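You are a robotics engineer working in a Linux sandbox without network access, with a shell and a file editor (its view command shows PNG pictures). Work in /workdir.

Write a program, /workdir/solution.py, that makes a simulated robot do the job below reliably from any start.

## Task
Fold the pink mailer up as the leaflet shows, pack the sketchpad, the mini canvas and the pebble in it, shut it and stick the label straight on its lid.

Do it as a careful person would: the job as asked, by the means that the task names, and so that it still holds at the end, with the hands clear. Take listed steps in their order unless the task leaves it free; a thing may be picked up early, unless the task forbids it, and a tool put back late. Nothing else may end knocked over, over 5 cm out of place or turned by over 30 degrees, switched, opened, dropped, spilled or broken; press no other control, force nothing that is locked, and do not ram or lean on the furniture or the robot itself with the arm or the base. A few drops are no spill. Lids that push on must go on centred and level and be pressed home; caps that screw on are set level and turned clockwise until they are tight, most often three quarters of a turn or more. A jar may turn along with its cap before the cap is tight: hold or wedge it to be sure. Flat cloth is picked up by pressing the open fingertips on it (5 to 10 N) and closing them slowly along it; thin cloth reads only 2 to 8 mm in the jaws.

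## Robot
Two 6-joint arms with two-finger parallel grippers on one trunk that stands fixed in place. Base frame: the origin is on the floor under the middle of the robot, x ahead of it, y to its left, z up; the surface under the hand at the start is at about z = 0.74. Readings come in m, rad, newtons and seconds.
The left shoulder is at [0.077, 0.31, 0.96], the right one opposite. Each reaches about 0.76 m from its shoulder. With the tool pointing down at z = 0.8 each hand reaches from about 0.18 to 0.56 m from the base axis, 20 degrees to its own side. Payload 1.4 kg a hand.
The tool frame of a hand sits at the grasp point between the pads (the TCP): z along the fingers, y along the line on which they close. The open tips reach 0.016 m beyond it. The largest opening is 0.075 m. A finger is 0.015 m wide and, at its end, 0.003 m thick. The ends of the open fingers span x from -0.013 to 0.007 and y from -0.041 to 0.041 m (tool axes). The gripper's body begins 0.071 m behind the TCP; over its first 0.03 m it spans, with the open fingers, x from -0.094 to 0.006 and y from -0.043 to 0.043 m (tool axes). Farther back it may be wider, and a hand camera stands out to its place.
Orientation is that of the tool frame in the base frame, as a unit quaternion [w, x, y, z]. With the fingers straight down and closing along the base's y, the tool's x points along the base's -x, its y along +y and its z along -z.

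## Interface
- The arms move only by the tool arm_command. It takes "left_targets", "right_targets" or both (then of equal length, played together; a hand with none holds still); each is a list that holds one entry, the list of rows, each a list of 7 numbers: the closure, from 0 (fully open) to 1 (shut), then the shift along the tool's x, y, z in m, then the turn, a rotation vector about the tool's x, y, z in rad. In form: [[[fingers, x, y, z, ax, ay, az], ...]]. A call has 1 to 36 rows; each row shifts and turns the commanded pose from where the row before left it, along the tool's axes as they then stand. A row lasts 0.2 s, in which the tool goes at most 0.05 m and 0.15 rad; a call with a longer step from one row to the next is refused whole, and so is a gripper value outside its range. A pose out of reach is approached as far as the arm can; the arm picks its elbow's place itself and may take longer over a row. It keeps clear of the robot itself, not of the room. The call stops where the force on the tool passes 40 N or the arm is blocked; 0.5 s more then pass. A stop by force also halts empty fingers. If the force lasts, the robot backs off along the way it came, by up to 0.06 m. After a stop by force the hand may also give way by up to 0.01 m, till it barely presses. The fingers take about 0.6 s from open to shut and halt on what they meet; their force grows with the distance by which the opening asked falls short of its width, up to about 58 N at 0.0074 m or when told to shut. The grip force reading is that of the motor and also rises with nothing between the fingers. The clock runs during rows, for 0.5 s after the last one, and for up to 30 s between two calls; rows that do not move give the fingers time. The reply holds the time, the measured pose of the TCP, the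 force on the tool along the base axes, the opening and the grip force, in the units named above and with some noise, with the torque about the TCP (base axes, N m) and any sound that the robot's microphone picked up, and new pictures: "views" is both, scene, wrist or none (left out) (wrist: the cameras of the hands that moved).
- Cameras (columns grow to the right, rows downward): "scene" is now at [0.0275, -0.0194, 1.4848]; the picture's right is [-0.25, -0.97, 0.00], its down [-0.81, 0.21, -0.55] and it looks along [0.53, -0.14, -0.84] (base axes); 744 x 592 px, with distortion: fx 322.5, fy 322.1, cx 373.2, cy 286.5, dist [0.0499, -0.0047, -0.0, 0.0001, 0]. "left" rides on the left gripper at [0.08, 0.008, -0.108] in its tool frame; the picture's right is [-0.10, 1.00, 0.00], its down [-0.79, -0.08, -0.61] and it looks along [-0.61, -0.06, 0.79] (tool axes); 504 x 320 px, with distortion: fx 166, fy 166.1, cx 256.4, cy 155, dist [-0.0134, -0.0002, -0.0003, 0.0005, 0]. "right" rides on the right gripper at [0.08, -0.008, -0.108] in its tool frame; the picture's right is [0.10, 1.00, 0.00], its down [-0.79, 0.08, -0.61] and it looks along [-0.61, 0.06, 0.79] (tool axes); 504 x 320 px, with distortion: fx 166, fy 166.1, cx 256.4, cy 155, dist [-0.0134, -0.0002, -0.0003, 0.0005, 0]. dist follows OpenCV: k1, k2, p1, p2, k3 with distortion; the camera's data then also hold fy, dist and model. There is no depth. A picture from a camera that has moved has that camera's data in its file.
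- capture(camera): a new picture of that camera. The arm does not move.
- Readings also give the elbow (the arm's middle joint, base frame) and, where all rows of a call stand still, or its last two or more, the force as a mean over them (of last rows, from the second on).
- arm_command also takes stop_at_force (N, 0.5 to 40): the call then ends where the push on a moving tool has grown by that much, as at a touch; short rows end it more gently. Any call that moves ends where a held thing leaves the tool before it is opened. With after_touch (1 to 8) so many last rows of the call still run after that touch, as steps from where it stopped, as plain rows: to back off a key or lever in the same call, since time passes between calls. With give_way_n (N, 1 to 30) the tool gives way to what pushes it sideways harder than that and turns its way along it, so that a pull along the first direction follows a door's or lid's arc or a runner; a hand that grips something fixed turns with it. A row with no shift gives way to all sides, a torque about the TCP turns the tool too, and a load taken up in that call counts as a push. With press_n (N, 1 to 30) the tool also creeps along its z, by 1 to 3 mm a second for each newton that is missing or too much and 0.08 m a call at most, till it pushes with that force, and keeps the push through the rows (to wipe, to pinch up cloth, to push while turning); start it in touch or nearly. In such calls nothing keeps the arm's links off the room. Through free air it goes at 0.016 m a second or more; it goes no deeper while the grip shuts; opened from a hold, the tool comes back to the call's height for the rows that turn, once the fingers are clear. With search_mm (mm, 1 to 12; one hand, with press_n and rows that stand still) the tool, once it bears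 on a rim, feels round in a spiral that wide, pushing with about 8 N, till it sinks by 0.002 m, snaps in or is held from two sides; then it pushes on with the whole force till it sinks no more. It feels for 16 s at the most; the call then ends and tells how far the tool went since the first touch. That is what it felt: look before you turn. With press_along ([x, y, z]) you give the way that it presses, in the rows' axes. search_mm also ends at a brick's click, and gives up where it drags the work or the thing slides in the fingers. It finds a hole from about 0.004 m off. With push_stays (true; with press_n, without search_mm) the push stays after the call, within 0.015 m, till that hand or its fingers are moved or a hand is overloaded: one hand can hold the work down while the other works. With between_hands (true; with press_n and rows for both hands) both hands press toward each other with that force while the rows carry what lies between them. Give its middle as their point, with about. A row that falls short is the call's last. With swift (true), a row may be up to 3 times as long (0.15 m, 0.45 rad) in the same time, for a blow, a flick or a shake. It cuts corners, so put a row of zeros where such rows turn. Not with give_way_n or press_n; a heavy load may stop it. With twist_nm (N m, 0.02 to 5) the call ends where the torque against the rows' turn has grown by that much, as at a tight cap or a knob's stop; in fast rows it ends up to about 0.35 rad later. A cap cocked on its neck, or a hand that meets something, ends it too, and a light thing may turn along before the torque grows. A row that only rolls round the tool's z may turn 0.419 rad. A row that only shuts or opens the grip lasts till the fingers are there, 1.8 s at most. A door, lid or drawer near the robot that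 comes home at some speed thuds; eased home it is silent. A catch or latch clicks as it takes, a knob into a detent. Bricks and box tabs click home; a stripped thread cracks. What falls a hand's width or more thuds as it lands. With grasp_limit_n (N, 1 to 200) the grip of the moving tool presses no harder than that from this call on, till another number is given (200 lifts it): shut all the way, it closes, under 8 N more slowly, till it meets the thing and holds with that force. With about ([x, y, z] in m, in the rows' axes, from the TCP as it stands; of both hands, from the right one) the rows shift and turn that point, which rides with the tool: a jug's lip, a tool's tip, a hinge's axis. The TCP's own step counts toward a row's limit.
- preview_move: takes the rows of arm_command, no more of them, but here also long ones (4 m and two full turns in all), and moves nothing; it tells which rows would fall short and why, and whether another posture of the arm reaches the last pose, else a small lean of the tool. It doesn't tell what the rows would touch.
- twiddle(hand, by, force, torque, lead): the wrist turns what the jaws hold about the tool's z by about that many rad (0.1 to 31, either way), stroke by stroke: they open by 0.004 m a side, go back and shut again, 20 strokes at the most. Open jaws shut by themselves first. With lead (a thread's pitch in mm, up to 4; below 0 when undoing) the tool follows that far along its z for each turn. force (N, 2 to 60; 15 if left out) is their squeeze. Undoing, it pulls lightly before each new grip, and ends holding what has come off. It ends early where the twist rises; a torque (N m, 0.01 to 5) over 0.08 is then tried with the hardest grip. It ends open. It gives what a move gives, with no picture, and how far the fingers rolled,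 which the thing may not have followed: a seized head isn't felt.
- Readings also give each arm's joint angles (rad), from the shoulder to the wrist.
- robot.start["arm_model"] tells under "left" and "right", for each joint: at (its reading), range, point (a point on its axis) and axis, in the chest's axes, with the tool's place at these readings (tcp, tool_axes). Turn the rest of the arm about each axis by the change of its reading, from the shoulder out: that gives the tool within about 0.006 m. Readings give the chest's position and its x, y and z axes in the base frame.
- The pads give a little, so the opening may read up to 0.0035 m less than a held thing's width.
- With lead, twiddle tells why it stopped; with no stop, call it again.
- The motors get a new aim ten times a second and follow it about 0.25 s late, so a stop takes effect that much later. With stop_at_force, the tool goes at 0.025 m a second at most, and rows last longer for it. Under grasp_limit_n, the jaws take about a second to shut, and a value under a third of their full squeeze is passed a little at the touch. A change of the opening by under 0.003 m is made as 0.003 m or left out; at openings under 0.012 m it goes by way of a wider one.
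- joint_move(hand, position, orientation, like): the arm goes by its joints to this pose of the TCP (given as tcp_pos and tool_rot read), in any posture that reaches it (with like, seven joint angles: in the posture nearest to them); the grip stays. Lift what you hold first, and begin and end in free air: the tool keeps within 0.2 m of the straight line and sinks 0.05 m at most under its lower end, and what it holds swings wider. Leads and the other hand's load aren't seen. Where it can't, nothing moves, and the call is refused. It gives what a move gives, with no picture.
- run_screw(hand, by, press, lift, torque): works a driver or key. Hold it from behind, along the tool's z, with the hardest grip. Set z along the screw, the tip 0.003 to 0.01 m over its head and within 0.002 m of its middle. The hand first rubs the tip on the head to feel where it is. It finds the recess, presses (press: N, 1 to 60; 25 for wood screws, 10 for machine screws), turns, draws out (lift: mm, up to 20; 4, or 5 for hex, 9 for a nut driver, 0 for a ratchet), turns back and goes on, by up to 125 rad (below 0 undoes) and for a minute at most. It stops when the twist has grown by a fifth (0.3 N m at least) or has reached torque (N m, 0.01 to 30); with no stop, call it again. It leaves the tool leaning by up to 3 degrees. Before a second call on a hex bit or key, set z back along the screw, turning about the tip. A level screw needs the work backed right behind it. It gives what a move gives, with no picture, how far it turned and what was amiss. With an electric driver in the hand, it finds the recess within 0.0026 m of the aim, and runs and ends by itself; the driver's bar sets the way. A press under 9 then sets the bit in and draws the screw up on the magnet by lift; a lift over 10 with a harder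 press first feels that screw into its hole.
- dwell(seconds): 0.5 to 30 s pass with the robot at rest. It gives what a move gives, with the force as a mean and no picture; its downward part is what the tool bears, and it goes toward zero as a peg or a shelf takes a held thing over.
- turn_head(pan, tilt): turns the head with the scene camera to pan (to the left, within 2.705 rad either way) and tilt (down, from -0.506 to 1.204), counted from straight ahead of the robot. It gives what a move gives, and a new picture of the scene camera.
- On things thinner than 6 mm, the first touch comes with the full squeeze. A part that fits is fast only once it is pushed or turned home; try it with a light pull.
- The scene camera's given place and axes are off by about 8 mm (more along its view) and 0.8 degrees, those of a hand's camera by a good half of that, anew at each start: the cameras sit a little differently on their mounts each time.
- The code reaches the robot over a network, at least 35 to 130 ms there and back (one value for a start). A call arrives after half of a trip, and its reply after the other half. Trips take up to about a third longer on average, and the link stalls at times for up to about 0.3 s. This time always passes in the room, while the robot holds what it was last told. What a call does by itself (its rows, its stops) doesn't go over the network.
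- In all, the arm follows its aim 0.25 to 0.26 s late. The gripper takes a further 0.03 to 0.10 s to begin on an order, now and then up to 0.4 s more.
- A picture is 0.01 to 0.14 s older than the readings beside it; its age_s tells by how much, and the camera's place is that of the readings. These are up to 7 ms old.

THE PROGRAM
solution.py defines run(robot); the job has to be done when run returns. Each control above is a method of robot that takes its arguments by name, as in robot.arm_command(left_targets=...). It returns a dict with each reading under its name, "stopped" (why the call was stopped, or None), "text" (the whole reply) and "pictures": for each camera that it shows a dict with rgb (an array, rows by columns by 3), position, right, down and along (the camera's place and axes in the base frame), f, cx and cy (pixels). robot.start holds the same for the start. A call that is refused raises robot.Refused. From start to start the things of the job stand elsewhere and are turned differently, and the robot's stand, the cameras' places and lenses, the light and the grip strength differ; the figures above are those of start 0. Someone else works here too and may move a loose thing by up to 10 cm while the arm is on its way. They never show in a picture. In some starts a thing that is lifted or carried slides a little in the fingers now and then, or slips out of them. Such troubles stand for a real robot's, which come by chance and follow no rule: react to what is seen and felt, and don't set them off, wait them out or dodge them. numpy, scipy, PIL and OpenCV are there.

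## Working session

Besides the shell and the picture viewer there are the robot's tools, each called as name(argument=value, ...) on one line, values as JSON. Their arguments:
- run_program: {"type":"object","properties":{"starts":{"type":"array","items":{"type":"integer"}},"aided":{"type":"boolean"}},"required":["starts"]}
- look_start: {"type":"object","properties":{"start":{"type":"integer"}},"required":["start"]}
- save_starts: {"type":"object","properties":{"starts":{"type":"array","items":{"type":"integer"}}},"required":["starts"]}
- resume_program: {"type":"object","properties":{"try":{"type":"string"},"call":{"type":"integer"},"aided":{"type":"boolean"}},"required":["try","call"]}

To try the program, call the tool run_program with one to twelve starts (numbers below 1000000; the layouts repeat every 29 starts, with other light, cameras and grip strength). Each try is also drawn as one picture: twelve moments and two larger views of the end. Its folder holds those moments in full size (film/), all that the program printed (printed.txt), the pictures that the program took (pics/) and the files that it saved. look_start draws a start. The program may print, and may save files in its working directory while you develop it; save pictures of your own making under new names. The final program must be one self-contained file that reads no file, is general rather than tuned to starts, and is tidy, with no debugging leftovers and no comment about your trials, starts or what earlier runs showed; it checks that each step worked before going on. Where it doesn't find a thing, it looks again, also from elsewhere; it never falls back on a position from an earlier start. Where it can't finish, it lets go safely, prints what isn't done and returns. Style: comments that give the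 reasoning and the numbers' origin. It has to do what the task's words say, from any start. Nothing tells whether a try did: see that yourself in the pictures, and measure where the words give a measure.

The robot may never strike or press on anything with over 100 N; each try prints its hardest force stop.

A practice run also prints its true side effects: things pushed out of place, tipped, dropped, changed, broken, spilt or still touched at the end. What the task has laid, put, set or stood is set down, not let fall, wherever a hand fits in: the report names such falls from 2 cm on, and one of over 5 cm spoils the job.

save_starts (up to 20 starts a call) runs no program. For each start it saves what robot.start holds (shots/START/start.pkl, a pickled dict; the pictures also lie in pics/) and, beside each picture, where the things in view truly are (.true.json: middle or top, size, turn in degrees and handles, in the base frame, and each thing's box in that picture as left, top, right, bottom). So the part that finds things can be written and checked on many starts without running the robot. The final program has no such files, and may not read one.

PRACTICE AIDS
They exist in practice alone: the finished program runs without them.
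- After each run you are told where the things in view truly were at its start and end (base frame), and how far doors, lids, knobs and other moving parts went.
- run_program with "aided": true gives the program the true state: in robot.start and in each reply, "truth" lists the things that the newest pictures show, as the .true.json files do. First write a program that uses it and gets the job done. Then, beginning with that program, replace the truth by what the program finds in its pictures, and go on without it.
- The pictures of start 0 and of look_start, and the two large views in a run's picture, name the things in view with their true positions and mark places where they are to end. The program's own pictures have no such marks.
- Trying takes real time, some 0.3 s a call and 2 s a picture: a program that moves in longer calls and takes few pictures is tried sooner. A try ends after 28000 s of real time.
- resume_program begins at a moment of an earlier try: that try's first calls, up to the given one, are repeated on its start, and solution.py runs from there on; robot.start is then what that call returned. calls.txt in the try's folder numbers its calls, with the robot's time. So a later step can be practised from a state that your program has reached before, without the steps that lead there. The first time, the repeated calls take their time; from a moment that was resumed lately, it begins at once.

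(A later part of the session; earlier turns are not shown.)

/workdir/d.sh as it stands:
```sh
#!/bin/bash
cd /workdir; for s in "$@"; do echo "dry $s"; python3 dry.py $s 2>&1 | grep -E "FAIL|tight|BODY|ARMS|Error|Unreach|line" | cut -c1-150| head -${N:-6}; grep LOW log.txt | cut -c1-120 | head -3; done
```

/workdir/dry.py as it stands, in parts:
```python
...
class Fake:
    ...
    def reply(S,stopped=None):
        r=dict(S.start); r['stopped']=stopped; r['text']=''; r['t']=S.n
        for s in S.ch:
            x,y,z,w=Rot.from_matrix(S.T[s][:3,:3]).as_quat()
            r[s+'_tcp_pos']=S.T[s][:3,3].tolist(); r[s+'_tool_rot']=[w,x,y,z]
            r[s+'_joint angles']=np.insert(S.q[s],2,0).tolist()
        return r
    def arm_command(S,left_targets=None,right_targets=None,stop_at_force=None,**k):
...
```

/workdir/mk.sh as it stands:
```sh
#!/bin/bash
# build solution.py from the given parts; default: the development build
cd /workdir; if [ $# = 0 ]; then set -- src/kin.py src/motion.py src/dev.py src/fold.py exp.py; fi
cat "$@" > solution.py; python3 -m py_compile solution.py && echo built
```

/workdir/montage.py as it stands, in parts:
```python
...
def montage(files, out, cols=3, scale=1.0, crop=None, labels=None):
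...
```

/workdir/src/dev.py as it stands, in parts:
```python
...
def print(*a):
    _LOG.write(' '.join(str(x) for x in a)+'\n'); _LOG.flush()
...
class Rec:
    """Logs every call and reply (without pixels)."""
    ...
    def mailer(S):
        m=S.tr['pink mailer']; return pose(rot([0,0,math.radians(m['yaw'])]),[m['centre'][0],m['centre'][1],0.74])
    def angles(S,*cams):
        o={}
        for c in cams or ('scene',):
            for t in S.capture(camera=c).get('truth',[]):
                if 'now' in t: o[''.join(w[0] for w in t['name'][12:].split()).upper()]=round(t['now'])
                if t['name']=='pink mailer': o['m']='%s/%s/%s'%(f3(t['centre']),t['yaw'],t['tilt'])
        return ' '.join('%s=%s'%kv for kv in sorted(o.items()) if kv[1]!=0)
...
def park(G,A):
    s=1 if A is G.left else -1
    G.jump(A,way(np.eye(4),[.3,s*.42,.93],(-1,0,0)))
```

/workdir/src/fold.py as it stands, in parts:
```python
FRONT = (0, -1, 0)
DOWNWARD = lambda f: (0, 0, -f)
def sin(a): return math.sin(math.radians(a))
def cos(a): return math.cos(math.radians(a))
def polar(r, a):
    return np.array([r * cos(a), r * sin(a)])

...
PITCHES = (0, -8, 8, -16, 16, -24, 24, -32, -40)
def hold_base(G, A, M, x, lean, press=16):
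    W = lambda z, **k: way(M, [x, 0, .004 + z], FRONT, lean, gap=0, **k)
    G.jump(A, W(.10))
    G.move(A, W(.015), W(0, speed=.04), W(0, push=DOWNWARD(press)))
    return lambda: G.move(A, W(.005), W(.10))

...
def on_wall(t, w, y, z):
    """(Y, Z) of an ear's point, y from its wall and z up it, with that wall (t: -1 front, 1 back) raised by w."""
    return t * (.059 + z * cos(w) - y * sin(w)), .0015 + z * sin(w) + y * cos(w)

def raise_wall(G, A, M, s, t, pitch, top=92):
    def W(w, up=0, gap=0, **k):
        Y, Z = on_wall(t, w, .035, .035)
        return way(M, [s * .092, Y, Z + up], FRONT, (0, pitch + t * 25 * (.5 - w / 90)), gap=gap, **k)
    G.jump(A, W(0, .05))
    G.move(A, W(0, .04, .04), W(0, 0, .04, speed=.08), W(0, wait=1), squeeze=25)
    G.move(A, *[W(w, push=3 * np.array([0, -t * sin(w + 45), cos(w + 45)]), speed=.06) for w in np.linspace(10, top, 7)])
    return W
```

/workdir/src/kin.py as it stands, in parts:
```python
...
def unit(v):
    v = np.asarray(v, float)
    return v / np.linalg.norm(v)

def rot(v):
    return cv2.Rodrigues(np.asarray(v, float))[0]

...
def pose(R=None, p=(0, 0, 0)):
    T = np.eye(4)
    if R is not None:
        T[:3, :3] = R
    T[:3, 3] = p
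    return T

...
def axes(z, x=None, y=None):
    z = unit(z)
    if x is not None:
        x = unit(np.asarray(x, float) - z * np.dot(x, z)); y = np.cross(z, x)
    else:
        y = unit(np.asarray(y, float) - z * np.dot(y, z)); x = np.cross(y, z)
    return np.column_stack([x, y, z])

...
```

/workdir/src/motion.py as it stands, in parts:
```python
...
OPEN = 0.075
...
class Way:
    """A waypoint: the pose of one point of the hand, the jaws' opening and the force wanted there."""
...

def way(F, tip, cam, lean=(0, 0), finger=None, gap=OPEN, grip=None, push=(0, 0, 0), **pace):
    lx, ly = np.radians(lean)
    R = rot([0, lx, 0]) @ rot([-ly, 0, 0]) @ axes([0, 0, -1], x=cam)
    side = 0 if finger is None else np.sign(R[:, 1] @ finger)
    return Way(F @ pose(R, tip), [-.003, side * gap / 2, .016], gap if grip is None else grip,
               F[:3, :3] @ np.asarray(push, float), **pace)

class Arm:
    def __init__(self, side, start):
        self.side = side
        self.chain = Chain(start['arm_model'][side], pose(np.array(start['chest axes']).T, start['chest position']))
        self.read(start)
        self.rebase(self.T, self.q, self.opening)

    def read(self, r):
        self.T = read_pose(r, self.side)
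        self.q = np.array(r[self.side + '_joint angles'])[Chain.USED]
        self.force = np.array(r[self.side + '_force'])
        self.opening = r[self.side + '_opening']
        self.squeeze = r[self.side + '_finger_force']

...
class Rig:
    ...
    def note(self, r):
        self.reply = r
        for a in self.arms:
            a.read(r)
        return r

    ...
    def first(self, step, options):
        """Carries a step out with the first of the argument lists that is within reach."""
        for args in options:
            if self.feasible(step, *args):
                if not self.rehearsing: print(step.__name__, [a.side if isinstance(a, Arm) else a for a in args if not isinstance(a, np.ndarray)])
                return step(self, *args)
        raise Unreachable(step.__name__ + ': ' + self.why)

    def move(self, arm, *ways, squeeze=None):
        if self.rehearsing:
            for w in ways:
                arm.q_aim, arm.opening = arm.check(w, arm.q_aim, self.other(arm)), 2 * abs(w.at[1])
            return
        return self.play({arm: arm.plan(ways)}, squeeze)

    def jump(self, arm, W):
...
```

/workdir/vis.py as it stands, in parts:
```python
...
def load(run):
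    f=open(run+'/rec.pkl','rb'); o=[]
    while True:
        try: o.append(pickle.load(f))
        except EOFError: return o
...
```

View /workdir/runs/028_start7/film.png

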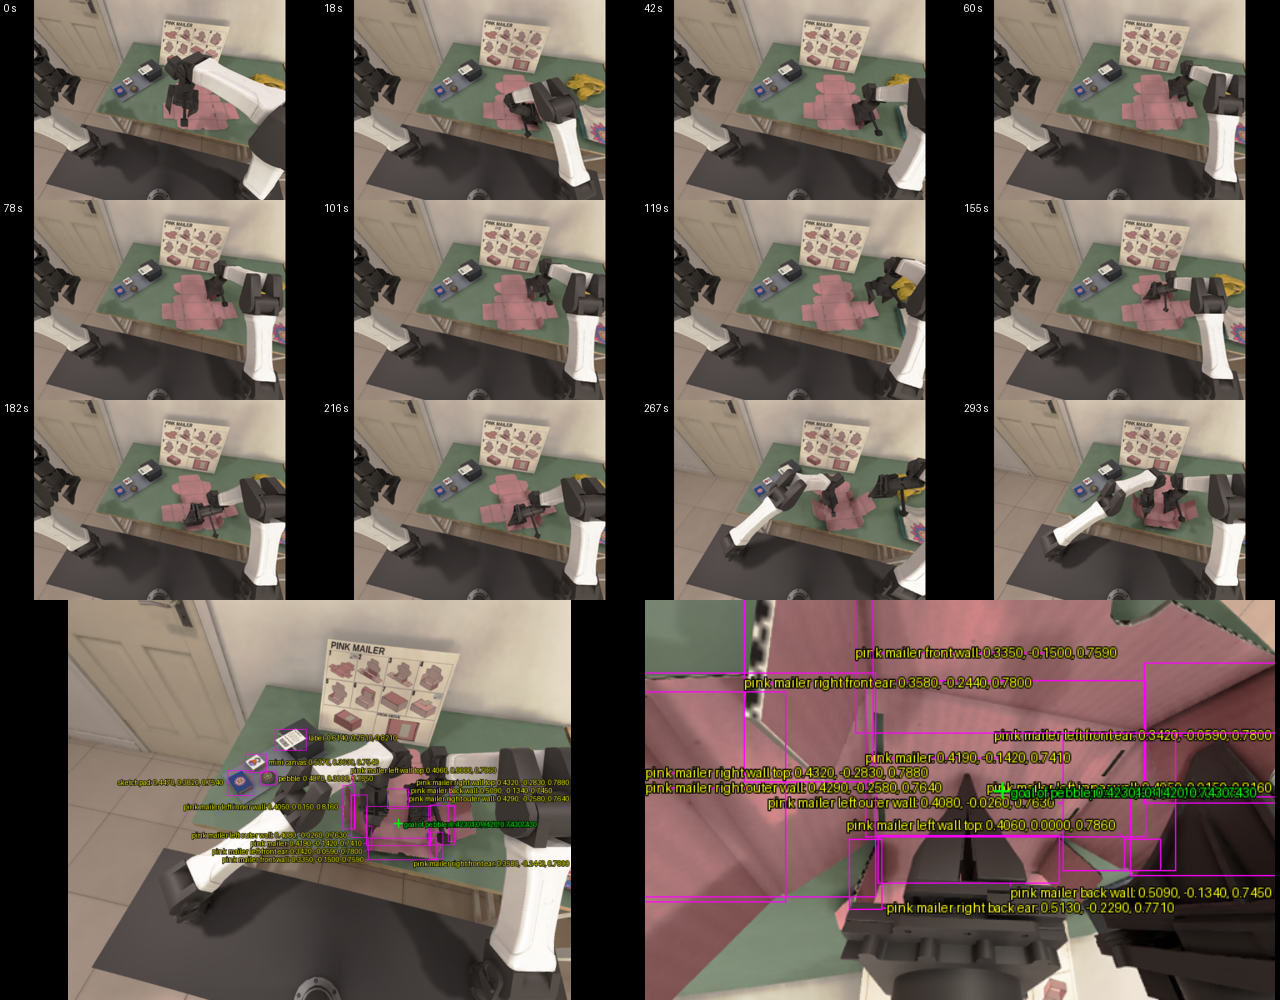

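```bash
cd /workdir; sed -n '118,126p' runs/028_start7/calls.txt
python3 - <<'E'
s=open('src/fold.py').read()
s=s[:s.index('def raise_wall')]
s+='''def raise_wall(G, A, M, s, t, p0, p1, p2, top=88):
    def W(w, pitch, up=0, gap=0, **k):
        Y, Z = on_wall(t, w, .047, .025)
        return way(M, [s * .095, Y, Z + up], FRONT, (0, pitch), gap=gap, back=.008, **k)
    G.jump(A, W(0, p0, .04))
    G.move(A, W(0, p0, .03, .04), W(0, p0, 0, .04, speed=.08), W(0, p0, wait=1), squeeze=200)
    w1 = abs(p1 - p0)
    G.move(A, W(0, p0, push=DOWNWARD(5)), *[W(w1 * u, p0 + (p1 - p0) * u, push=DOWNWARD(7), turn=.5) for u in (.33, .67, 1)])
    G.say('rigid', A.side)
    G.move(A, W(w1, p1, push=DOWNWARD(12)),
           *[W(w1 + (top - w1) * u, p1 + (p2 - p1) * u, push=(0, -3 * t * (1 - u), -12), speed=.05) for u in (.1, .25, .5, .75, 1)], squeeze=15)
    G.say('slip', A.side)
    G.move(A, W(75, p2, push=DOWNWARD(4), speed=.08), W(55, p2, speed=.08), W(55, p2, 0, .03), W(50, p2, .045, .03), squeeze=200)

def capture(G, A, M, s, w0, tilt):
    P = lambda t, w, y: np.r_[s * .094, on_wall(t, w, y, .061 - (y - .032) * .675)]
    def W(a, b, **k):
        return pair(M, a, b, (s, 0, 0), (s * tilt, 0, 0), **k)
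    ahead = OPEN * np.r_[0, polar(1, 22)]
    a = P(-1, w0, .044)
    G.jump(A, W(a + [0, 0, .04], a + ahead + [0, 0, .04]))
    path = [W(a + [0, 0, .012], a + ahead + [0, 0, .012]), W(a, a + ahead, speed=.04), W(a, a + ahead, push=DOWNWARD(5))]
    for w in np.linspace(w0, 90, 5)[1:]:
        a = P(-1, w, .044)
        path.append(W(a, a + ahead, push=DOWNWARD(9), speed=.06))
    G.move(A, *path, squeeze=200)
    G.say('front', A.side)
    path = []
    for w in np.linspace(w0, 90, 6):
        b = P(1, w, .049)
        path.append(W(a, a + unit(b - a) * min(OPEN, np.linalg.norm(b - a)), share=.45, push=DOWNWARD(14 if w == w0 else 18), speed=.03, turn=.3))
    G.move(A, *path)
    G.say('both', A.side)
    return lambda: G.move(A, W(a, b), W(a + [0, 0, .06], b + [0, 0, .06]))

def on_flap(outer, top, inner, r):
    """(distance inwards from the side crease, height) of the inner wall's outer face, r from its crease."""
    d = lambda a: np.array([-cos(a), sin(a)])
    total = outer + top + inner
    return [0, .0015] + .0632 * d(outer) + .0068 * d(outer + top) + r * d(total) + .0015 * d(total - 90)

def roll_side(G, A, M, s, Y, pitch):
    P = lambda p: np.array([s * (.0931 - p[0]), Y, p[1]])
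    def W(p, q, **k):
        return pair(M, P(p), P(q), FRONT, (0, pitch, 0), **k)
    trail = lambda p, lean, **k: W(p, p - polar(.058, lean), **k)
    p = on_flap(44, 1, 21, .045)
    G.jump(A, trail(p + [-.03, .06], 35))
    G.move(A, trail(p + [-.025, 0], 35), *[trail(on_flap(*f, .045), lean, push=(-s * 2 * sin(sum(f)), 0, 2 * cos(sum(f))), speed=.08) for f, lean in
           [((44, 1, 21), 35), ((68, 4, 27), 35), ((90, 7, 33), 35), ((90, 25, 40), 30), ((90, 40, 50), 20)]], squeeze=200)
    G.say('level', A.side)
    path = []
    for top, inner, lean in [(52, 58, 8), (65, 65, 2), (78, 72, 0), (86, 80, 0)]:
        p = on_flap(90, top, inner, .042)
        path.append(W(p, p - (p[0] + .002) * np.array([1, math.tan(math.radians(lean))]), share=.7, push=DOWNWARD(5), speed=.04, turn=.3))
    G.move(A, *path)
    G.say('down', A.side)
    G.move(A, W([.0083, .022], [-.0015, .022], share=.7, push=DOWNWARD(5), grip=0, wait=3))
    G.say('shut', A.side)
    return lambda: G.move(A, W([.018, .025], [-.012, .025], share=.5), W([.018, .09], [-.012, .09], share=.5))

def drag(G, A, M, s, t, pitch, to):
    Y, Z = on_wall(t, 0, .047, .025)
    W = lambda F, up=0, gap=0, **k: way(F, [s * .095, Y, Z + up], FRONT, (0, pitch), gap=gap, back=.008, **k)
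    G.jump(A, W(M, .04))
    G.move(A, W(M, .03, .04), W(M, 0, .04, speed=.08), W(M, wait=1), W(to, speed=.08, turn=.3), W(to, 0, .04), W(to, .04, .04), squeeze=200)
'''
open('src/fold.py','w').write(s)
s=open('src/motion.py').read()
s=s.replace("grip=None, push=(0, 0, 0), **pace):\n    lx","grip=None, push=(0, 0, 0), back=0, **pace):\n    lx").replace("[-.003, side * gap / 2, .016], gap if","[-.003, side * gap / 2, .016 - back], gap if")
s=s.replace("class Arm:",'''def pair(F, a, b, cam, lean, share=0.001, grip=None, push=(0, 0, 0), **pace):
    """The waypoint with one fingertip at a and the other at b; the push acts at that share of the way from a to b."""
    a, b = np.asarray(a, float), np.asarray(b, float)
    gap, line = np.linalg.norm(b - a), unit(b - a)
    R = axes(np.cross(line, cam) * -np.sign(np.cross(line, cam)[2]), x=np.cross(np.cross(line, cam), line))
    R = R @ rot([0, -np.radians(np.dot(lean, unit(np.r_[R[:2, 0], 0]))), 0])
    return Way(F @ pose(R, a + share * (b - a)), [-.003, (share - .5) * gap * np.sign(R[:, 1] @ line), .016],
               gap if grip is None else grip, F[:3, :3] @ np.asarray(push, float), **pace)

class Arm:''')
open('src/motion.py','w').write(s)
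E
cat > exp.py <<'E'
def run(robot):
    robot=Rec(robot); G=Rig(robot); L,R=G.arms
    if not robot.fake: G.note(robot.arm_command(left_targets=[[[1,0,0,-.035,0,0,0]]*4]))
    park(G,L); park(G,R); print(robot.angles('scene')); M=robot.mailer()
    to=pose(rot([0,0,math.radians(-80)]),[.41,-.135,.74])
    G.first(drag,[(R,M,1,1,p,to) for p in PITCHES]); G.say('dragged','right'); M=to if robot.fake else robot.mailer()
    G.first(raise_wall,[(R,M,1,1,p,-40,-33) for p in (15,10,5,0,-5)]); G.say('rest','right'); M=to if robot.fake else robot.mailer()
    G.first(raise_wall,[(R,M,1,-1,p,25,0) for p in (-25,-20,-15,-10,-5)]); G.say('rest','right'); M=to if robot.fake else robot.mailer()
    let=G.first(capture,[(R,M,1,44,p) for p in (0,10,-10,20)]); G.say('','scene'); M=to if robot.fake else robot.mailer()
    let2=G.first(roll_side,[(L,M,-1,-.012,p) for p in (-18,-25,-32)]); G.say('','scene')
    let2(); let(); park(G,L); park(G,R); G.say('end','scene')
    print('real',time.time()-_T0, G.reply['t'])
E
./mk.sh; MAILER=.426,-.137,-70 ./d.sh 7; grep -v '^ \.' log.txt | cut -c1-100
python3 - <<'E'
exec(open('/workdir/src/kin.py').read()); exec(open('/workdir/src/motion.py').read())
np.set_printoptions(precision=2,suppress=True)
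print(pair(np.eye(4),[0,0,0],[-.05,0,0],(0,-1,0),(0,-20,0)).tip[:3,:3]); print(way(np.eye(4),[0,0,0],(0,-1,0),(0,-20)).tip[:3,:3])
E
```

```text
118 260.4 s joint_move
119 265.7 s arm_command
120 265.8 s capture
121 267.4 s arm_command
122 267.5 s capture
123 268.8 s joint_move
124 273.1 s arm_command
125 275.1 s arm_command
126 275.2 s capture
built
dry 7
12 r tcp [ 0.401 -0.233  0.774] q [0.18 1.06 1.2  1.27 1.56 0.01] wrist [ 0.53 -0.21  0.98]  BODY 0.006
20 l tcp [ 0.368 -0.044  0.765] q [0.86 0.92 1.34 0.76 1.84 1.01] wrist [ 0.36 -0.04  1.01]  ARMS 0.013
22 l tcp [ 0.378 -0.05   0.852] q [0.85 0.78 1.24 0.94 1.84 1.  ] wrist [ 0.36 -0.04  1.1 ]  ARMS 0.008
23 r tcp [ 0.429 -0.23   0.874] q [ 0.29  0.58  1.51  1.18  1.55 -1.46] wrist [ 0.45 -0.18  1.11]  ARMS 0.008
m=[426 -137 741]/-70.0/0
drag ['right', 1, 1, -8]
dragged m=[426 -137 741]/-70.0/0
raise_wall ['right', 1, 1, 0, -40, -33]
rigid m=[426 -137 741]/-70.0/0
slip m=[426 -137 741]/-70.0/0
rest m=[426 -137 741]/-70.0/0
raise_wall ['right', 1, -1, -25, 25, 0]
rigid m=[426 -137 741]/-70.0/0
slip m=[426 -137 741]/-70.0/0
rest m=[426 -137 741]/-70.0/0
capture ['right', 1, 44, 0]
front m=[426 -137 741]/-70.0/0
both m=[426 -137 741]/-70.0/0
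 m=[426 -137 741]/-70.0/0
roll_side ['left', -1, -0.012, -18]
level m=[426 -137 741]/-70.0/0
down m=[426 -137 741]/-70.0/0
shut m=[426 -137 741]/-70.0/0
 m=[426 -137 741]/-70.0/0
end m=[426 -137 741]/-70.0/0
real 0.5711503028869629 25
[[ 0.   -1.    0.  ]
 [-0.94  0.    0.34]
 [-0.34  0.   -0.94]]
[[ 0.   -1.    0.  ]
 [-0.94  0.    0.34]
 [-0.34  0.   -0.94]]
```

resume_program(try="028_start7", call=122, aided=true)

```text
start 7: the program ran to its end; ended at 325 s after 42 calls; force stops 0; side effects: mailer right front ear is still touched; mailer right side is still touched; mailer does not stay where it was left; picture: runs/029_start7/film.png
truly, at the start (base frame, m): pink mailer middle [0.429, -0.146, 0.741], turned -77.0 degrees; sketchpad middle [0.447, 0.382, 0.754], turned -40.0 degrees; pink mailer inside top [0.433, -0.145, 0.743], turned -77.0 degrees; mini canvas middle [0.537, 0.363, 0.754], turned -124.0 degrees; pebble middle [0.487, 0.3, 0.755], turned 52.0 degrees; label middle [0.614, 0.251, 0.821], turned -128.0 degrees; pink mailer left front ear middle [0.316, -0.053, 0.741], turned to -0.0 degrees (shut 90.0, open 0.0); pink mailer left wall top middle [0.394, 0.01, 0.741], turned to 0.0 degrees (shut 90.0, open 0.0); pink mailer left inner wall middle [0.386, 0.043, 0.741], turned to 0.0 degrees (shut 90.0, open 0.0); pink mailer left outer wall middle [0.401, -0.024, 0.741], turned to -0.0 degrees (shut 90.0, open 0.0); pink mailer front wall middle [0.341, -0.166, 0.741], turned to 0.0 degrees (shut 90.0, open 0.0); pink mailer left back ear middle [0.49, -0.013, 0.741], turned to 0.0 degrees (shut 90.0, open 0.0); pink mailer back wall middle [0.518, -0.126, 0.741], turned to -0.0 degrees (shut 90.0, open 0.0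); pink mailer right front ear middle [0.368, -0.279, 0.741], turned to -0.0 degrees (shut 90.0, open 0.0); pink mailer left lid wing middle [0.581, -0.003, 0.741], turned to 0.0 degrees (shut 90.0, open 0.0); pink mailer right outer wall middle [0.457, -0.268, 0.741], turned to -0.0 degrees (shut 90.0, open 0.0)
truly, at the end (base frame, m): pink mailer middle [0.399, -0.503, 0.864], turned -177.0 degrees; sketchpad middle [0.447, 0.382, 0.754], turned -40.0 degrees; pink mailer inside top [0.4, -0.507, 0.865], turned -177.0 degrees; mini canvas middle [0.537, 0.363, 0.754], turned -124.0 degrees; pebble middle [0.487, 0.3, 0.755], turned 52.0 degrees; label middle [0.614, 0.251, 0.821], turned -128.0 degrees; pink mailer right front ear middle [0.303, -0.419, 0.93], turned to 27.9 degrees (shut 90.0, open 0.0); pink mailer right outer wall middle [0.294, -0.508, 0.931], turned to 6.7 degrees (shut 90.0, open 0.0); pink mailer right wall top middle [0.267, -0.509, 0.952], turned to 0.8 degrees (shut 90.0, open 0.0); pink mailer right inner wall middle [0.247, -0.508, 0.98], turned to 18.8 degrees (shut 90.0, open 0.0); pink mailer front wall middle [0.394, -0.413, 0.862], turned to 8.4 degrees (shut 90.0, open 0.0); pink mailer right back ear middle [0.341, -0.585, 0.945], turned to 79.4 degrees (shut 90.0, open 0.0); pink mailer back wall middle [0.411, -0.591, 0.876], turned to 14.2 degrees (shut 90.0, open 0.0); pink mailer left front ear middle [0.491, -0.411, 0.833], turned to 72.7 degrees (shut 90.0, open 0.0); pink mailer left inner wall middle [0.524, -0.492, 0.871], turned to 78.1 degrees (shut 90.0, open 0.0); pink mailer left outer wall middle [0.508, -0.496, 0.828], turned to 53.7 degrees (shut 90.0, open 0.0)
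truly, parts that move: pink mailer left front ear turns from 90 (shut) to 0 (open) degrees: -0 at the start, -0 to 111.2 on the way, 72.7 at the end; pink mailer left wall top turns from 90 (shut) to 0 (open) degrees: 0 at the start, -1 to 54.3 on the way, 25.7 at the end; pink mailer left inner wall turns from 90 (shut) to 0 (open) degrees: 0 at the start, 0 to 143.8 on the way, 78.1 at the end; pink mailer left outer wall turns from 90 (shut) to 0 (open) degrees: -0 at the start, -0 to 110.4 on the way, 53.7 at the end; pink mailer front wall turns from 90 (shut) to 0 (open) degrees: 0 at the start, 0 to 52.9 on the way, 8.4 at the end; pink mailer left back ear turns from 90 (shut) to 0 (open) degrees: 0 at the start, 0 to 110.9 on the way, 72.7 at the end; pink mailer back wall turns from 90 (shut) to 0 (open) degrees: -0 at the start, -0.1 to 43.7 on the way, 14.2 at the end; pink mailer right front ear turns from 90 (shut) to 0 (open) degrees: -0 at the start, -0 to 90.2 on the way, 27.9 at the end
```

```bash
cd /workdir; cut -c1-130 runs/029_start7/log.txt; ls runs/029_start7/pics | grep png | tr '\n' ' '; cat montage.py
```

```text
 .2 l [-533 53 188] e [-0 2 -2] [-0 0 -0] F [0 1 1] g0.0/43  
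 .3 r [271 -192 191] e [2 2 1] [0 -0 -0] F [0 1 1] g34.8/0  
LIW=18 RBE=78 RFE=78 RIW=19 ROW=43 RWT=1 m=[407 -105 742]/-73.0/0
drag ['right', 1, 1, 0]
 .5 r [94 86 84] e [-1 2 4] [1 0 0] F [0 2 -0] g34.8/0  
 .6 r [92 85 88] e [-2 -0 -1] [0 0 0] F [0 -0 -1] g40.1/0  
dragged LBE=79 RBE=80 RFE=78 RIW=19 ROW=42 RWT=1 m=[406 -140 741]/-78.0/0
raise_wall ['right', 1, 1, 5, -40, -33]
 .8 r [93 83 85] e [-2 0 4] [1 0 -0] F [1 -2 0] g40.1/0  
 .9 r [91 81 47] e [-1 -2 -2] [-0 0 -0] F [-0 -2 -0] g2.1/56  
 .10 r [90 45 47] e [-1 -5 -5] [-1 0 -0] F [-0 3 3] g2.1/56  
rigid BW=44 LBE=79 RBE=90 RFE=78 RIW=19 ROW=42 RWT=1 m=[396 -149 741]/-75.0/0
 .12 r [90 45 44] e [0 18 16] [4 0 -0] F [-0 -3 19] g2.5/19  
slip BW=43 LBE=79 RBE=90 RFE=78 RIW=19 ROW=42 RWT=1 m=[391 -149 742]/-76.0/0
 .14 r [90 55 97] e [-0 1 1] [0 0 -0] F [0 0 -1] g30.0/0  
rest BW=17 LBE=79 RBE=80 RFE=78 RIW=19 ROW=41 RWT=1 m=[389 -150 758]/-76.0/17
raise_wall ['right', 1, -1, -20, 25, 0]
 .16 r [94 -80 80] e [-1 2 -1] [-0 -0 0] F [-0 1 -0] g30.0/0  
 .17 r [91 -88 45] e [-1 -4 -3] [-0 0 -0] F [0 -0 0] g2.1/56  
 .18 r [90 -69 39] e [1 10 -14] [3 -0 -0] F [-0 -3 3] g2.1/55  
rigid BW=16 FW=53 LBE=79 LFE=77 LOW=37 RBE=80 RFE=86 RIW=19 ROW=41 RWT=1 m=[418 -143 741]/-72.0/0
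 .20 r [91 -76 32] e [-1 -27 4] [-6 1 0] F [1 -1 13] g2.7/18  
slip BW=16 FW=37 LBE=79 LFE=77 LOW=37 RBE=80 RFE=88 RIW=19 ROW=41 RWT=1 m=[418 -143 741]/-72.0/0
 .22 r [92 -78 96] e [1 -0 0] [-0 0 0] F [0 -0 0] g30.0/0  
rest BW=16 FW=24 LFE=77 LOW=37 LWT=-1 RBE=80 RFE=80 RIW=19 ROW=41 RWT=1 m=[422 -141 758]/-73.0/16
capture ['right', 1, 44, 0]
 .24 r [95 -33 122] e [2 0 -2] [-0 0 -1] F [1 1 0] g30.0/0  
 .25 r [88 -113 29] e [-15 -32 -25] [-7 4 -0] F [-0 -2 1] g75.0/0  
front BW=15 FW=18 LBE=79 LFE=77 LOW=37 RBE=80 RFE=62 RIW=19 ROW=41 RWT=1 m=[449 -105 741]/-58.0/0
 .27 r [108 -84 29] e [-10 -37 -24] [-8 3 -1] F [-0 -4 9] g54.7/56  
both BW=14 FW=17 LFE=77 LOW=37 RBE=79 RFE=55 RIW=19 ROW=37 RWT=1 m=[459 -106 742]/-74.0/0
 BW=14 FW=17 LFE=77 LOW=37 RBE=79 RFE=55 RIW=19 ROW=37 RWT=1 m=[459 -106 742]/-74.0/0
roll_side ['left', -1, -0.012, -18]
 .30 l [-218 -9 132] e [-2 3 -2] [0 1 1] F [-0 0 -0] g0.0/44  
 .31 l [-33 -11 83] e [11 -0 11] [0 -3 -1] F [-0 -1 3] g58.0/0  
level FW=17 LBE=111 LFE=111 LIW=45 LOW=110 LWT=12 RFE=55 RIW=19 ROW=37 RWT=1 m=[459 -106 741]/-73.0/0
 .33 l [-76 -15 24] e [0 0 0] [0 0 0] F [1 0 0] g19.6/5  stopped in row 9 (left hand): the held thing left the tool; the commanded
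SLIP
down FW=17 LBE=89 LFE=89 LIW=144 LOW=89 LWT=21 RFE=55 RIW=19 ROW=37 RWT=1 m=[459 -106 742]/-74.0/0
 .35 l [-85 -15 21] e [7 -2 -1] [-0 -2 0] F [1 1 2] g8.7/41  
shut FW=17 LBE=89 LFE=89 LIW=125 LOW=89 LWT=54 RFE=55 RIW=19 ROW=37 RWT=1 m=[460 -106 742]/-74.0/0
 FW=17 LBE=89 LFE=89 LIW=125 LOW=89 LWT=54 RFE=55 RIW=19 ROW=37 RWT=1 m=[460 -105 742]/-74.0/0
 .38 l [-89 -18 88] e [3 2 -2] [0 -0 0] F [-1 -2 0] g29.6/1  
 .39 r [90 -102 132] e [1 -15 18] [-4 -1 -1] F [1 1 -1] g54.7/55  
 .40 l [-568 47 189] e [-1 3 -1] [0 0 0] F [1 2 0] g29.6/0  
 .41 r [95 -90 188] e [-0 -1 -2] [-0 -1 0] F [-0 0 -0] g54.5/54  
end BW=14 FW=8 LFE=73 LIW=78 LOW=54 RBE=79 RFE=28 RIW=19 ROW=7 RWT=1 m=[399 -503 864]/-177.0/31
real 217.26689910888672 324.4
158_right.png 162_scene.png 165_right.png 169_right.png 172_right.png 174_right.png 178_right.png 180_right.png 182_right.png 186_right.png 188_right.png 189_scene.png 192_left.png 194_left.png 196_left.png 197_scene.png 202_scene.png import sys, cv2, numpy as np
def montage(files, out, cols=3, scale=1.0, crop=None, labels=None):
    ims=[]
    for i,f in enumerate(files):
        im=cv2.imread(f) if isinstance(f,str) else f
        if crop: im=im[crop[1]:crop[3],crop[0]:crop[2]]
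        if scale!=1: im=cv2.resize(im,None,fx=scale,fy=scale,interpolation=cv2.INTER_CUBIC if scale>1 else cv2.INTER_AREA)
        im=im.copy()
        lab=labels[i] if labels else (f[-28:] if isinstance(f,str) else str(i))
        cv2.putText(im,lab,(3,14),0,0.45,(0,255,255),1)
        ims.append(im)
    h=max(i.shape[0] for i in ims); w=max(i.shape[1] for i in ims)
    rows=(len(ims)+cols-1)//cols
    M=np.zeros((rows*h,cols*w,3),np.uint8)
    for k,im in enumerate(ims):
        M[k//cols*h:k//cols*h+im.shape[0],k%cols*w:k%cols*w+im.shape[1]]=im
    cv2.imwrite(out,M)
```

```bash
cd /workdir; python3 -c "
from montage import montage
d='runs/029_start7/pics/'
montage([d+f for f in ['169_right.png','172_right.png','174_right.png','178_right.png','194_left.png','196_left.png']],'m1.png',3,0.9)"
```

```text
(no output)
```

View /workdir/m1.png

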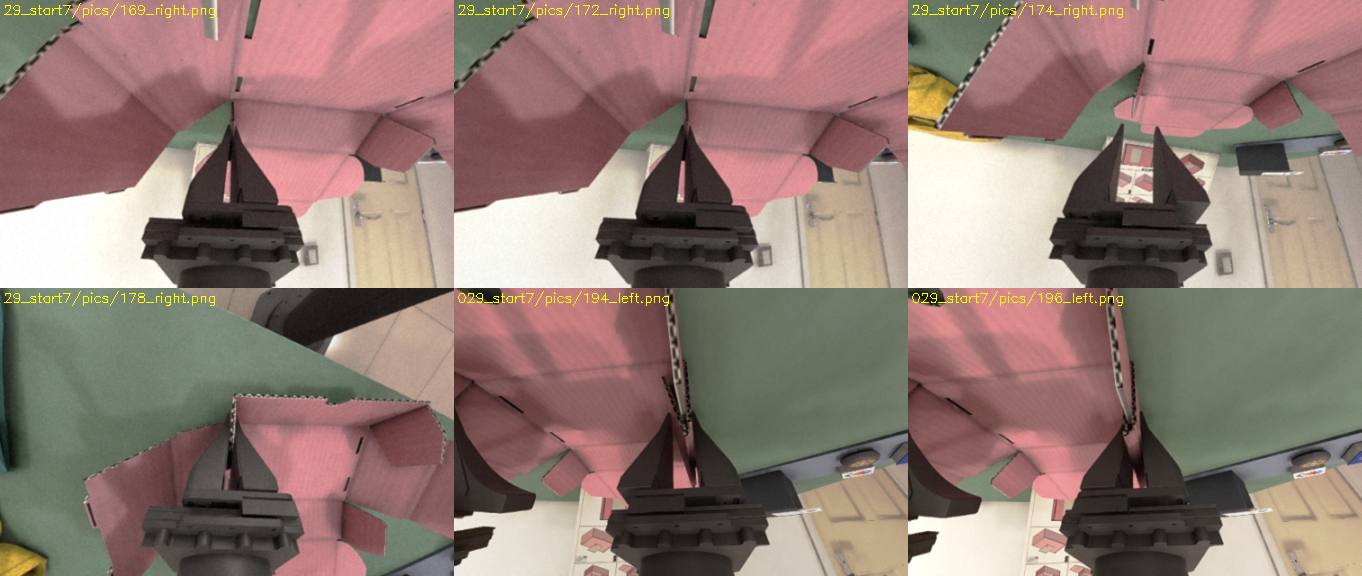

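```bash
cd /workdir
python3 - <<'E'
s=open('src/fold.py').read()
a=s.index('def raise_wall'); b=s.index('def capture')
s=s[:a]+'''def pull_wall(G, A, M, s, t, lean, top=92):
    def W(w, out=0, up=0, press=0, lead=0, **k):
        Y, Z = on_wall(t, w, .026, .061 + out)
        push = [0, -t * (press * cos(w) + lead * sin(w)), lead * cos(w) - press * sin(w)]
        return way(M, [s * .094, Y, Z + up], (s, 0, 0), (0, lean), (0, t, 0), push=push, **k)
    G.jump(A, W(0, .01, .07))
    G.move(A, W(0, .01, .04), W(0, .01, speed=.08), W(0, speed=.04),
           *[W(w, press=min(3 + w / 12, 9), lead=1.2, speed=.06) for w in np.linspace(8, top, 9)])
    G.say('pulled', A.side)
    G.move(A, W(70, press=3, speed=.08), W(50, speed=.08), W(45, .008), W(45, .008, .04))

'''+s[b:]
s=s.replace("    return lambda: G.move(A, W(.005), W(.10))","    return lambda: G.move(A, W(.005), W(.15))").replace("G.jump(A, W(.10))","G.jump(A, W(.15))")
s=s.replace("""    return lambda: G.move(A, W([.018, .025], [-.012, .025], share=.5), W([.018, .09], [-.012, .09], share=.5))
""","""    G.move(A, W([.0083, .022], [-.0015, .022], share=.5, push=DOWNWARD(16), grip=0, wait=3))
    G.say('pushed', A.side)
    G.move(A, W([.0083, .022], [-.0015, .022], share=.5, grip=0), W([.0095, .022], [-.003, .022], share=.5), W([.0095, .05], [-.003, .05], share=.5, speed=.05))
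    G.say('eased', A.side)
    return lambda: G.move(A, W([.018, .05], [-.012, .05], share=.5), W([.018, .14], [-.012, .14], share=.5))
""")
open('src/fold.py','w').write(s)
s=open('src/dev.py').read()
s+='''def lift_off(G,A,h=.18):
    d=A.T[:3,:3].T@[0,0,h/5]
    if not G.robot.fake: G.note(G.robot.arm_command(**{A.side+'_targets':[[[float(np.clip(1-A.opening/OPEN,0,1)),*d.tolist(),0,0,0]]*5]}))
'''
open('src/dev.py','w').write(s)
E
cat > exp.py <<'E'
def run(robot):
    robot=Rec(robot); G=Rig(robot); L,R=G.arms
    lift_off(G,L); park(G,L); park(G,R); print(robot.angles('scene')); M=robot.mailer()
    to=pose(rot([0,0,math.radians(-80)]),[.415,-.135,.74]); now=lambda: to if robot.fake else robot.mailer()
    G.first(drag,[(R,M,1,1,p,to) for p in PITCHES]); G.say('dragged','right'); M=now(); park(G,R)
    let=G.first(hold_base,[(L,M,.015,(-35,p)) for p in PITCHES])
    G.first(pull_wall,[(R,M,1,1,p) for p in (0,-6,-12)]); G.say('rest','right'); M=now()
    G.first(pull_wall,[(R,M,1,-1,p) for p in (-12,-6)]); G.say('rest','right'); M=now()
    let(); park(G,L); G.say('free','right'); M=now()
    let=G.first(capture,[(R,M,1,44,p) for p in (0,10,-10,20)]); G.say('','scene'); M=now()
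    let2=G.first(roll_side,[(L,M,-1,-.012,p) for p in (-18,-25,-32)]); G.say('','scene')
    let2(); G.say('off','left'); 
    print('real',time.time()-_T0, G.reply['t'])
E
./mk.sh; MAILER=.426,-.137,-70 ./d.sh 7; grep -v '^ \.' log.txt | grep -v m= | cut -c1-100
```

```text
built
dry 7
21 l tcp [ 0.373 -0.044  0.765] q [0.85 0.93 1.32 0.77 1.83 1.  ] wrist [ 0.36 -0.04  1.01]  ARMS 0.013
24 l tcp [ 0.384 -0.051  0.812] q [0.84 0.84 1.29 0.83 1.84 0.99] wrist [ 0.36 -0.04  1.06]  ARMS 0.008
25 l tcp [ 0.383 -0.049  0.902] q [0.84 0.76 1.07 1.13 1.84 0.99] wrist [ 0.36 -0.04  1.15]  ARMS 0.009
drag ['right', 1, 1, -8]
hold_base ['left', 0.015, (-35, 0)]
pull_wall ['right', 1, 1, 0]
pull_wall ['right', 1, -1, -12]
capture ['right', 1, 44, 0]
roll_side ['left', -1, -0.012, -18]
real 0.8337647914886475 25
```

resume_program(try="028_start7", call=122, aided=true)

```text
start 7: the program ran to its end; ended at 328 s after 43 calls; force stops 0; side effects: none; picture: runs/030_start7/film.png
truly, at the start (base frame, m): pink mailer middle [0.429, -0.146, 0.741], turned -77.0 degrees; sketchpad middle [0.447, 0.382, 0.754], turned -40.0 degrees; pink mailer inside top [0.433, -0.145, 0.743], turned -77.0 degrees; mini canvas middle [0.537, 0.363, 0.754], turned -124.0 degrees; pebble middle [0.487, 0.3, 0.755], turned 52.0 degrees; label middle [0.614, 0.251, 0.821], turned -128.0 degrees; pink mailer left front ear middle [0.316, -0.053, 0.741], turned to -0.0 degrees (shut 90.0, open 0.0); pink mailer left wall top middle [0.394, 0.01, 0.741], turned to 0.0 degrees (shut 90.0, open 0.0); pink mailer left inner wall middle [0.386, 0.043, 0.741], turned to 0.0 degrees (shut 90.0, open 0.0); pink mailer left outer wall middle [0.401, -0.024, 0.741], turned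 to -0.0 degrees (shut 90.0, open 0.0); pink mailer front wall middle [0.341, -0.166, 0.741], turned to 0.0 degrees (shut 90.0, open 0.0); pink mailer left back ear middle [0.49, -0.013, 0.741], turned to 0.0 degrees (shut 90.0, open 0.0); pink mailer back wall middle [0.518, -0.126, 0.741], turned to -0.0 degrees (shut 90.0, open 0.0); pink mailer right front ear middle [0.368, -0.279, 0.741], turned to -0.0 degrees (shut 90.0, open 0.0); pink mailer left lid wing middle [0.581, -0.003, 0.741], turned to 0.0 degrees (shut 90.0, open 0.0); pink mailer right outer wall middle [0.457, -0.268, 0.741], turned to -0.0 degrees (shut 90.0, open 0.0)
truly, at the end (base frame, m): pink mailer middle [0.453, -0.243, 0.741], turned -65.0 degrees; sketchpad middle [0.447, 0.382, 0.754], turned -40.0 degrees; pink mailer inside top [0.457, -0.241, 0.743], turned -65.0 degrees; mini canvas middle [0.537, 0.363, 0.754], turned -124.0 degrees; pebble middle [0.487, 0.3, 0.755], turned 52.0 degrees; label middle [0.614, 0.251, 0.821], turned -128.0 degrees; pink mailer front wall middle [0.372, -0.281, 0.744], turned to 4.7 degrees (shut 90.0, open 0.0); pink mailer left outer wall middle [0.403, -0.138, 0.764], turned to 44.4 degrees (shut 90.0, open 0.0); pink mailer left inner wall middle [0.387, -0.103, 0.819], turned to 21.4 degrees (shut 90.0, open 0.0); pink mailer left front ear middle [0.333, -0.193, 0.769], turned to 76.9 degrees (shut 90.0, open 0.0); pink mailer left wall top middle [0.393, -0.116, 0.788], turned to 1.4 degrees (shut 90.0, open 0.0); pink mailer back wall middle [0.535, -0.204, 0.742], turned to 0.0 degrees (shut 90.0, open 0.0); pink mailer left back ear middle [0.493, -0.119, 0.767], turned to 79.0 degrees (shut 90.0, open 0.0); pink mailer right front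 ear middle [0.417, -0.372, 0.768], turned to 64.6 degrees (shut 90.0, open 0.0); pink mailer right outer wall middle [0.503, -0.349, 0.762], turned to 40.7 degrees (shut 90.0, open 0.0); pink mailer right back ear middle [0.577, -0.296, 0.765], turned to 64.6 degrees (shut 90.0, open 0.0)
truly, parts that move: pink mailer left front ear turns from 90 (shut) to 0 (open) degrees: -0 at the start, -0 to 77.4 on the way, 76.9 at the end; pink mailer left wall top turns from 90 (shut) to 0 (open) degrees: 0 at the start, 0 to 8.2 on the way, 1.4 at the end; pink mailer left inner wall turns from 90 (shut) to 0 (open) degrees: 0 at the start, 0 to 39.1 on the way, 21.4 at the end; pink mailer left outer wall turns from 90 (shut) to 0 (open) degrees: -0 at the start, -0 to 60 on the way, 44.4 at the end; pink mailer front wall turns from 90 (shut) to 0 (open) degrees: 0 at the start, 0 to 5.5 on the way, 4.7 at the end; pink mailer left back ear turns from 90 (shut) to 0 (open) degrees: 0 at the start, 0 to 79.3 on the way, 79 at the end; pink mailer back wall turns from 90 (shut) to 0 (open) degrees: -0 at the start, -0.1 to -0 on the way, 0 at the end; pink mailer right front ear turns from 90 (shut) to 0 (open) degrees: -0 at the start, -0 to 78.4 on the way, 64.6 at the end
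```

```bash
cd /workdir; cut -c1-110 runs/030_start7/log.txt | head -28; python3 -c "
from montage import montage
import glob
f=sorted(glob.glob('runs/030_start7/pics/*right.png')); print([x[-13:] for x in f])
montage(f[1:7],'m1.png',3,0.9)"
```

```text
 .2 l [-554 65 191] e [1 -1 1] [-1 -0 0] F [1 1 2] g0.0/43  
 .3 r [240 -206 190] e [0 1 -0] [0 0 -0] F [0 1 0] g34.8/0  
LFE=77 RBE=78 RFE=78 RIW=19 ROW=44 RWT=1 m=[418 -126 742]/-71.0/0
drag ['right', 1, 1, -8]
 .5 r [93 86 83] e [-2 1 3] [0 -0 1] F [0 2 -0] g34.8/0  
 .6 r [95 83 87] e [1 -0 -1] [-0 -0 -0] F [0 -1 -1] g40.1/0  
dragged LBE=79 RBE=80 RFE=78 RIW=19 ROW=43 RWT=1 m=[412 -141 741]/-77.0/0
 .8 r [247 -170 189] e [0 1 -1] [-0 -0 -0] F [1 1 0] g40.1/0  
hold_base ['left', 0.015, (-35, 0)]
 .9 l [17 -2 159] e [2 -2 5] [1 -1 -1] F [-2 -2 0] g0.0/43  
 .10 l [11 -4 4] e [-2 -4 -0] [-0 1 -0] F [-1 -0 19] g0.0/43  
pull_wall ['right', 1, 1, 0]
 .11 r [90 92 99] e [-3 0 2] [0 -0 0] F [0 -2 -1] g40.1/0  
 .12 r [94 10 47] e [1 -21 -15] [-5 0 -0] F [1 3 4] g74.9/0  
pulled LBE=79 LFE=77 LOW=41 RBE=64 RFE=74 RIW=19 ROW=43 RWT=1 m=[413 -142 741]/-77.0/0
 .14 r [93 88 107] e [0 -0 -1] [-0 0 0] F [0 -2 -1] g75.0/0  
rest LBE=79 LFE=77 LOW=41 RBE=64 RFE=74 RIW=19 ROW=43 RWT=1 m=[413 -142 741]/-77.0/0
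pull_wall ['right', 1, -1, -12]
 .16 r [94 -92 105] e [0 1 -1] [-1 0 0] F [0 1 0] g75.0/0  
 .17 r [89 -49 45] e [-6 -17 -17] [-4 2 -1] F [0 -1 0] g75.0/0  
pulled FW=6 LBE=79 LFE=77 LOW=41 RBE=64 RFE=66 RIW=19 ROW=43 RWT=1 m=[414 -141 741]/-77.0/0
 .19 r [94 -90 110] e [-1 1 2] [0 0 0] F [1 1 -0] g75.0/0  
rest FW=6 LBE=79 LFE=77 LOW=41 RBE=64 RFE=66 RIW=19 ROW=43 RWT=1 m=[414 -141 741]/-77.0/0
 .21 l [13 -1 151] e [-1 1 -3] [-0 -0 0] F [-0 -1 -0] g0.0/43  
 .22 l [-572 17 189] e [1 2 -1] [-0 -0 0] F [0 1 -1] g0.0/43  
free FW=6 LFE=77 LOW=41 LWT=1 RBE=64 RFE=66 RIW=19 ROW=43 RWT=1 m=[414 -141 742]/-77.0/0
capture ['right', 1, 44, 0]
 .24 r [94 -31 122] e [0 0 -2] [-1 0 -0] F [-0 0 -0] g75.0/0  
['159_right.png', '166_right.png', '173_right.png', '175_right.png', '178_right.png', '180_right.png', '183_right.png', '187_right.png', '189_right.png']
```

View /workdir/m1.png

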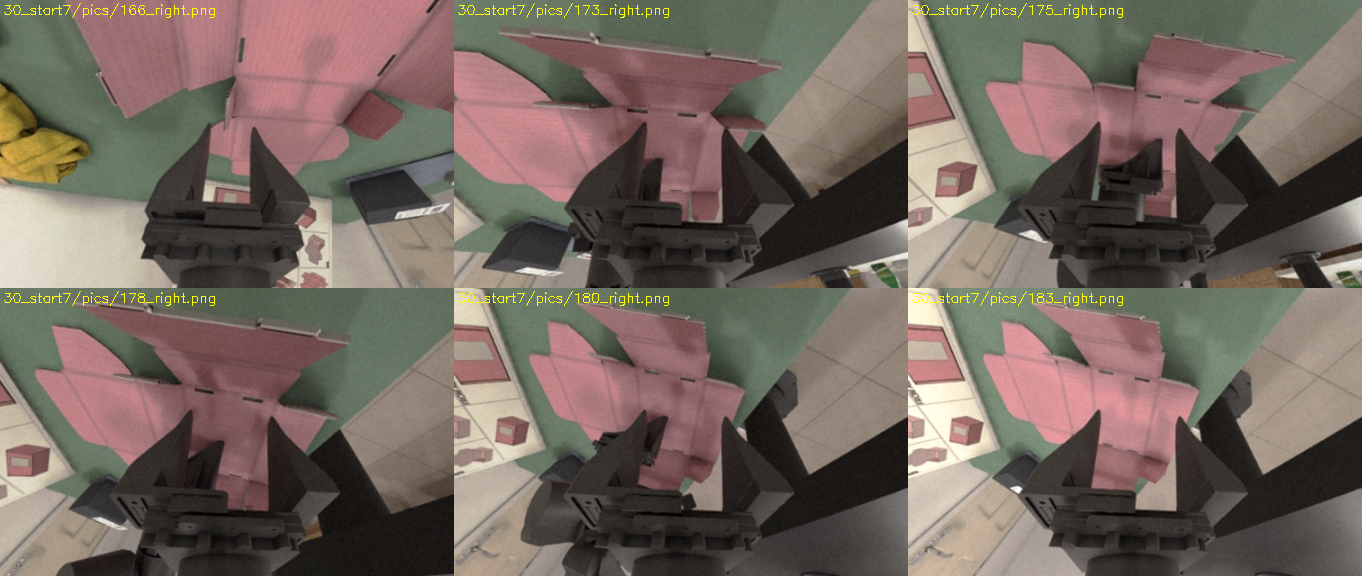

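```bash
cd /workdir
cat vis.py; python3 - <<'E'
import json,glob,numpy as np,cv2
from montage import montage
for i in (0,3,9,15):
    t=json.load(open(f'shots/{i}/pics/000_scene.true.json'))['things']
    print(i,[(x['name'],x.get('size')) for x in t if x['name'] in('pink mailer','label','sketchpad')])
montage([f'shots/{i}/pics/000_scene.png' for i in range(20)],'m1.png',5,0.42,crop=(0,60,744,520),labels=[str(i) for i in range(20)])
E
ls runs/*/pics/*_right.png runs/*/pics/*_left.png | wc -l; cat runs/030_start7/pics/166_right.json; ls runs/030_start7/pics | head
```

```text
from dry import *
def load(run):
    f=open(run+'/rec.pkl','rb'); o=[]
    while True:
        try: o.append(pickle.load(f))
        except EOFError: return o
def pic(fn):
    c=json.load(open(fn.replace('.png','.json'))); c['rgb']=cv2.imread(fn)[...,::-1].copy(); return c
def campose(c): 
    R=np.column_stack([c['right'],c['down'],c['along']]); u,_,v=np.linalg.svd(R); return pose(u@v,c['position'])
def proj(c,C,P):
    p=apply(inv(C),P); x=p[...,0]/p[...,2]; y=p[...,1]/p[...,2]; k1,k2,p1,p2,_=c['dist']; r=x*x+y*y; d=1+k1*r+k2*r*r
    return np.stack([c['cx']+c['f']*(x*d+2*p1*x*y+p2*(r+2*x*x)),c['cy']+c['fy']*(y*d+p1*(r+2*y*y)+2*p2*x*y)],-1)
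def rectify(c,C,M,xr,yr,res,z=0.003):
    X,Y=np.meshgrid(np.arange(xr[0],xr[1],res),np.arange(yr[1],yr[0],-res))
    uv=proj(c,C,apply(M,np.stack([X,Y,X*0+z],-1))).astype(np.float32)
    return cv2.remap(c['rgb'],uv[...,0],uv[...,1],cv2.INTER_CUBIC)
0 [('pink mailer', [0.186, 0.118, 0.003]), ('sketchpad', [0.052, 0.073, 0.016]), ('label', [0.06, 0.085, 0.0])]
3 [('pink mailer', [0.186, 0.118, 0.003]), ('sketchpad', [0.052, 0.073, 0.016]), ('label', [0.06, 0.085, 0.0])]
9 [('pink mailer', [0.186, 0.118, 0.003]), ('sketchpad', [0.052, 0.073, 0.016]), ('label', [0.06, 0.085, 0.0])]
15 [('pink mailer', [0.186, 0.118, 0.003]), ('sketchpad', [0.052, 0.073, 0.016]), ('label', [0.06, 0.085, 0.0])]
454
{"position": [0.4183, -0.2398, 0.9309], "right": [-0.2659, 0.9639, -0.0171], "down": [0.6706, 0.1978, 0.7148], "along": [0.6924, 0.1786, -0.699], "f": 166.0, "cx": 256.4, "cy": 155.0, "fy": 166.1, "dist": [-0.0134, -0.0002, -0.0003, 0.0005, 0], "model": "radial", "age_s": 0.023}159_right.json
159_right.png
163_scene.json
163_scene.png
166_right.json
166_right.png
173_right.json
173_right.png
175_right.json
175_right.png
```

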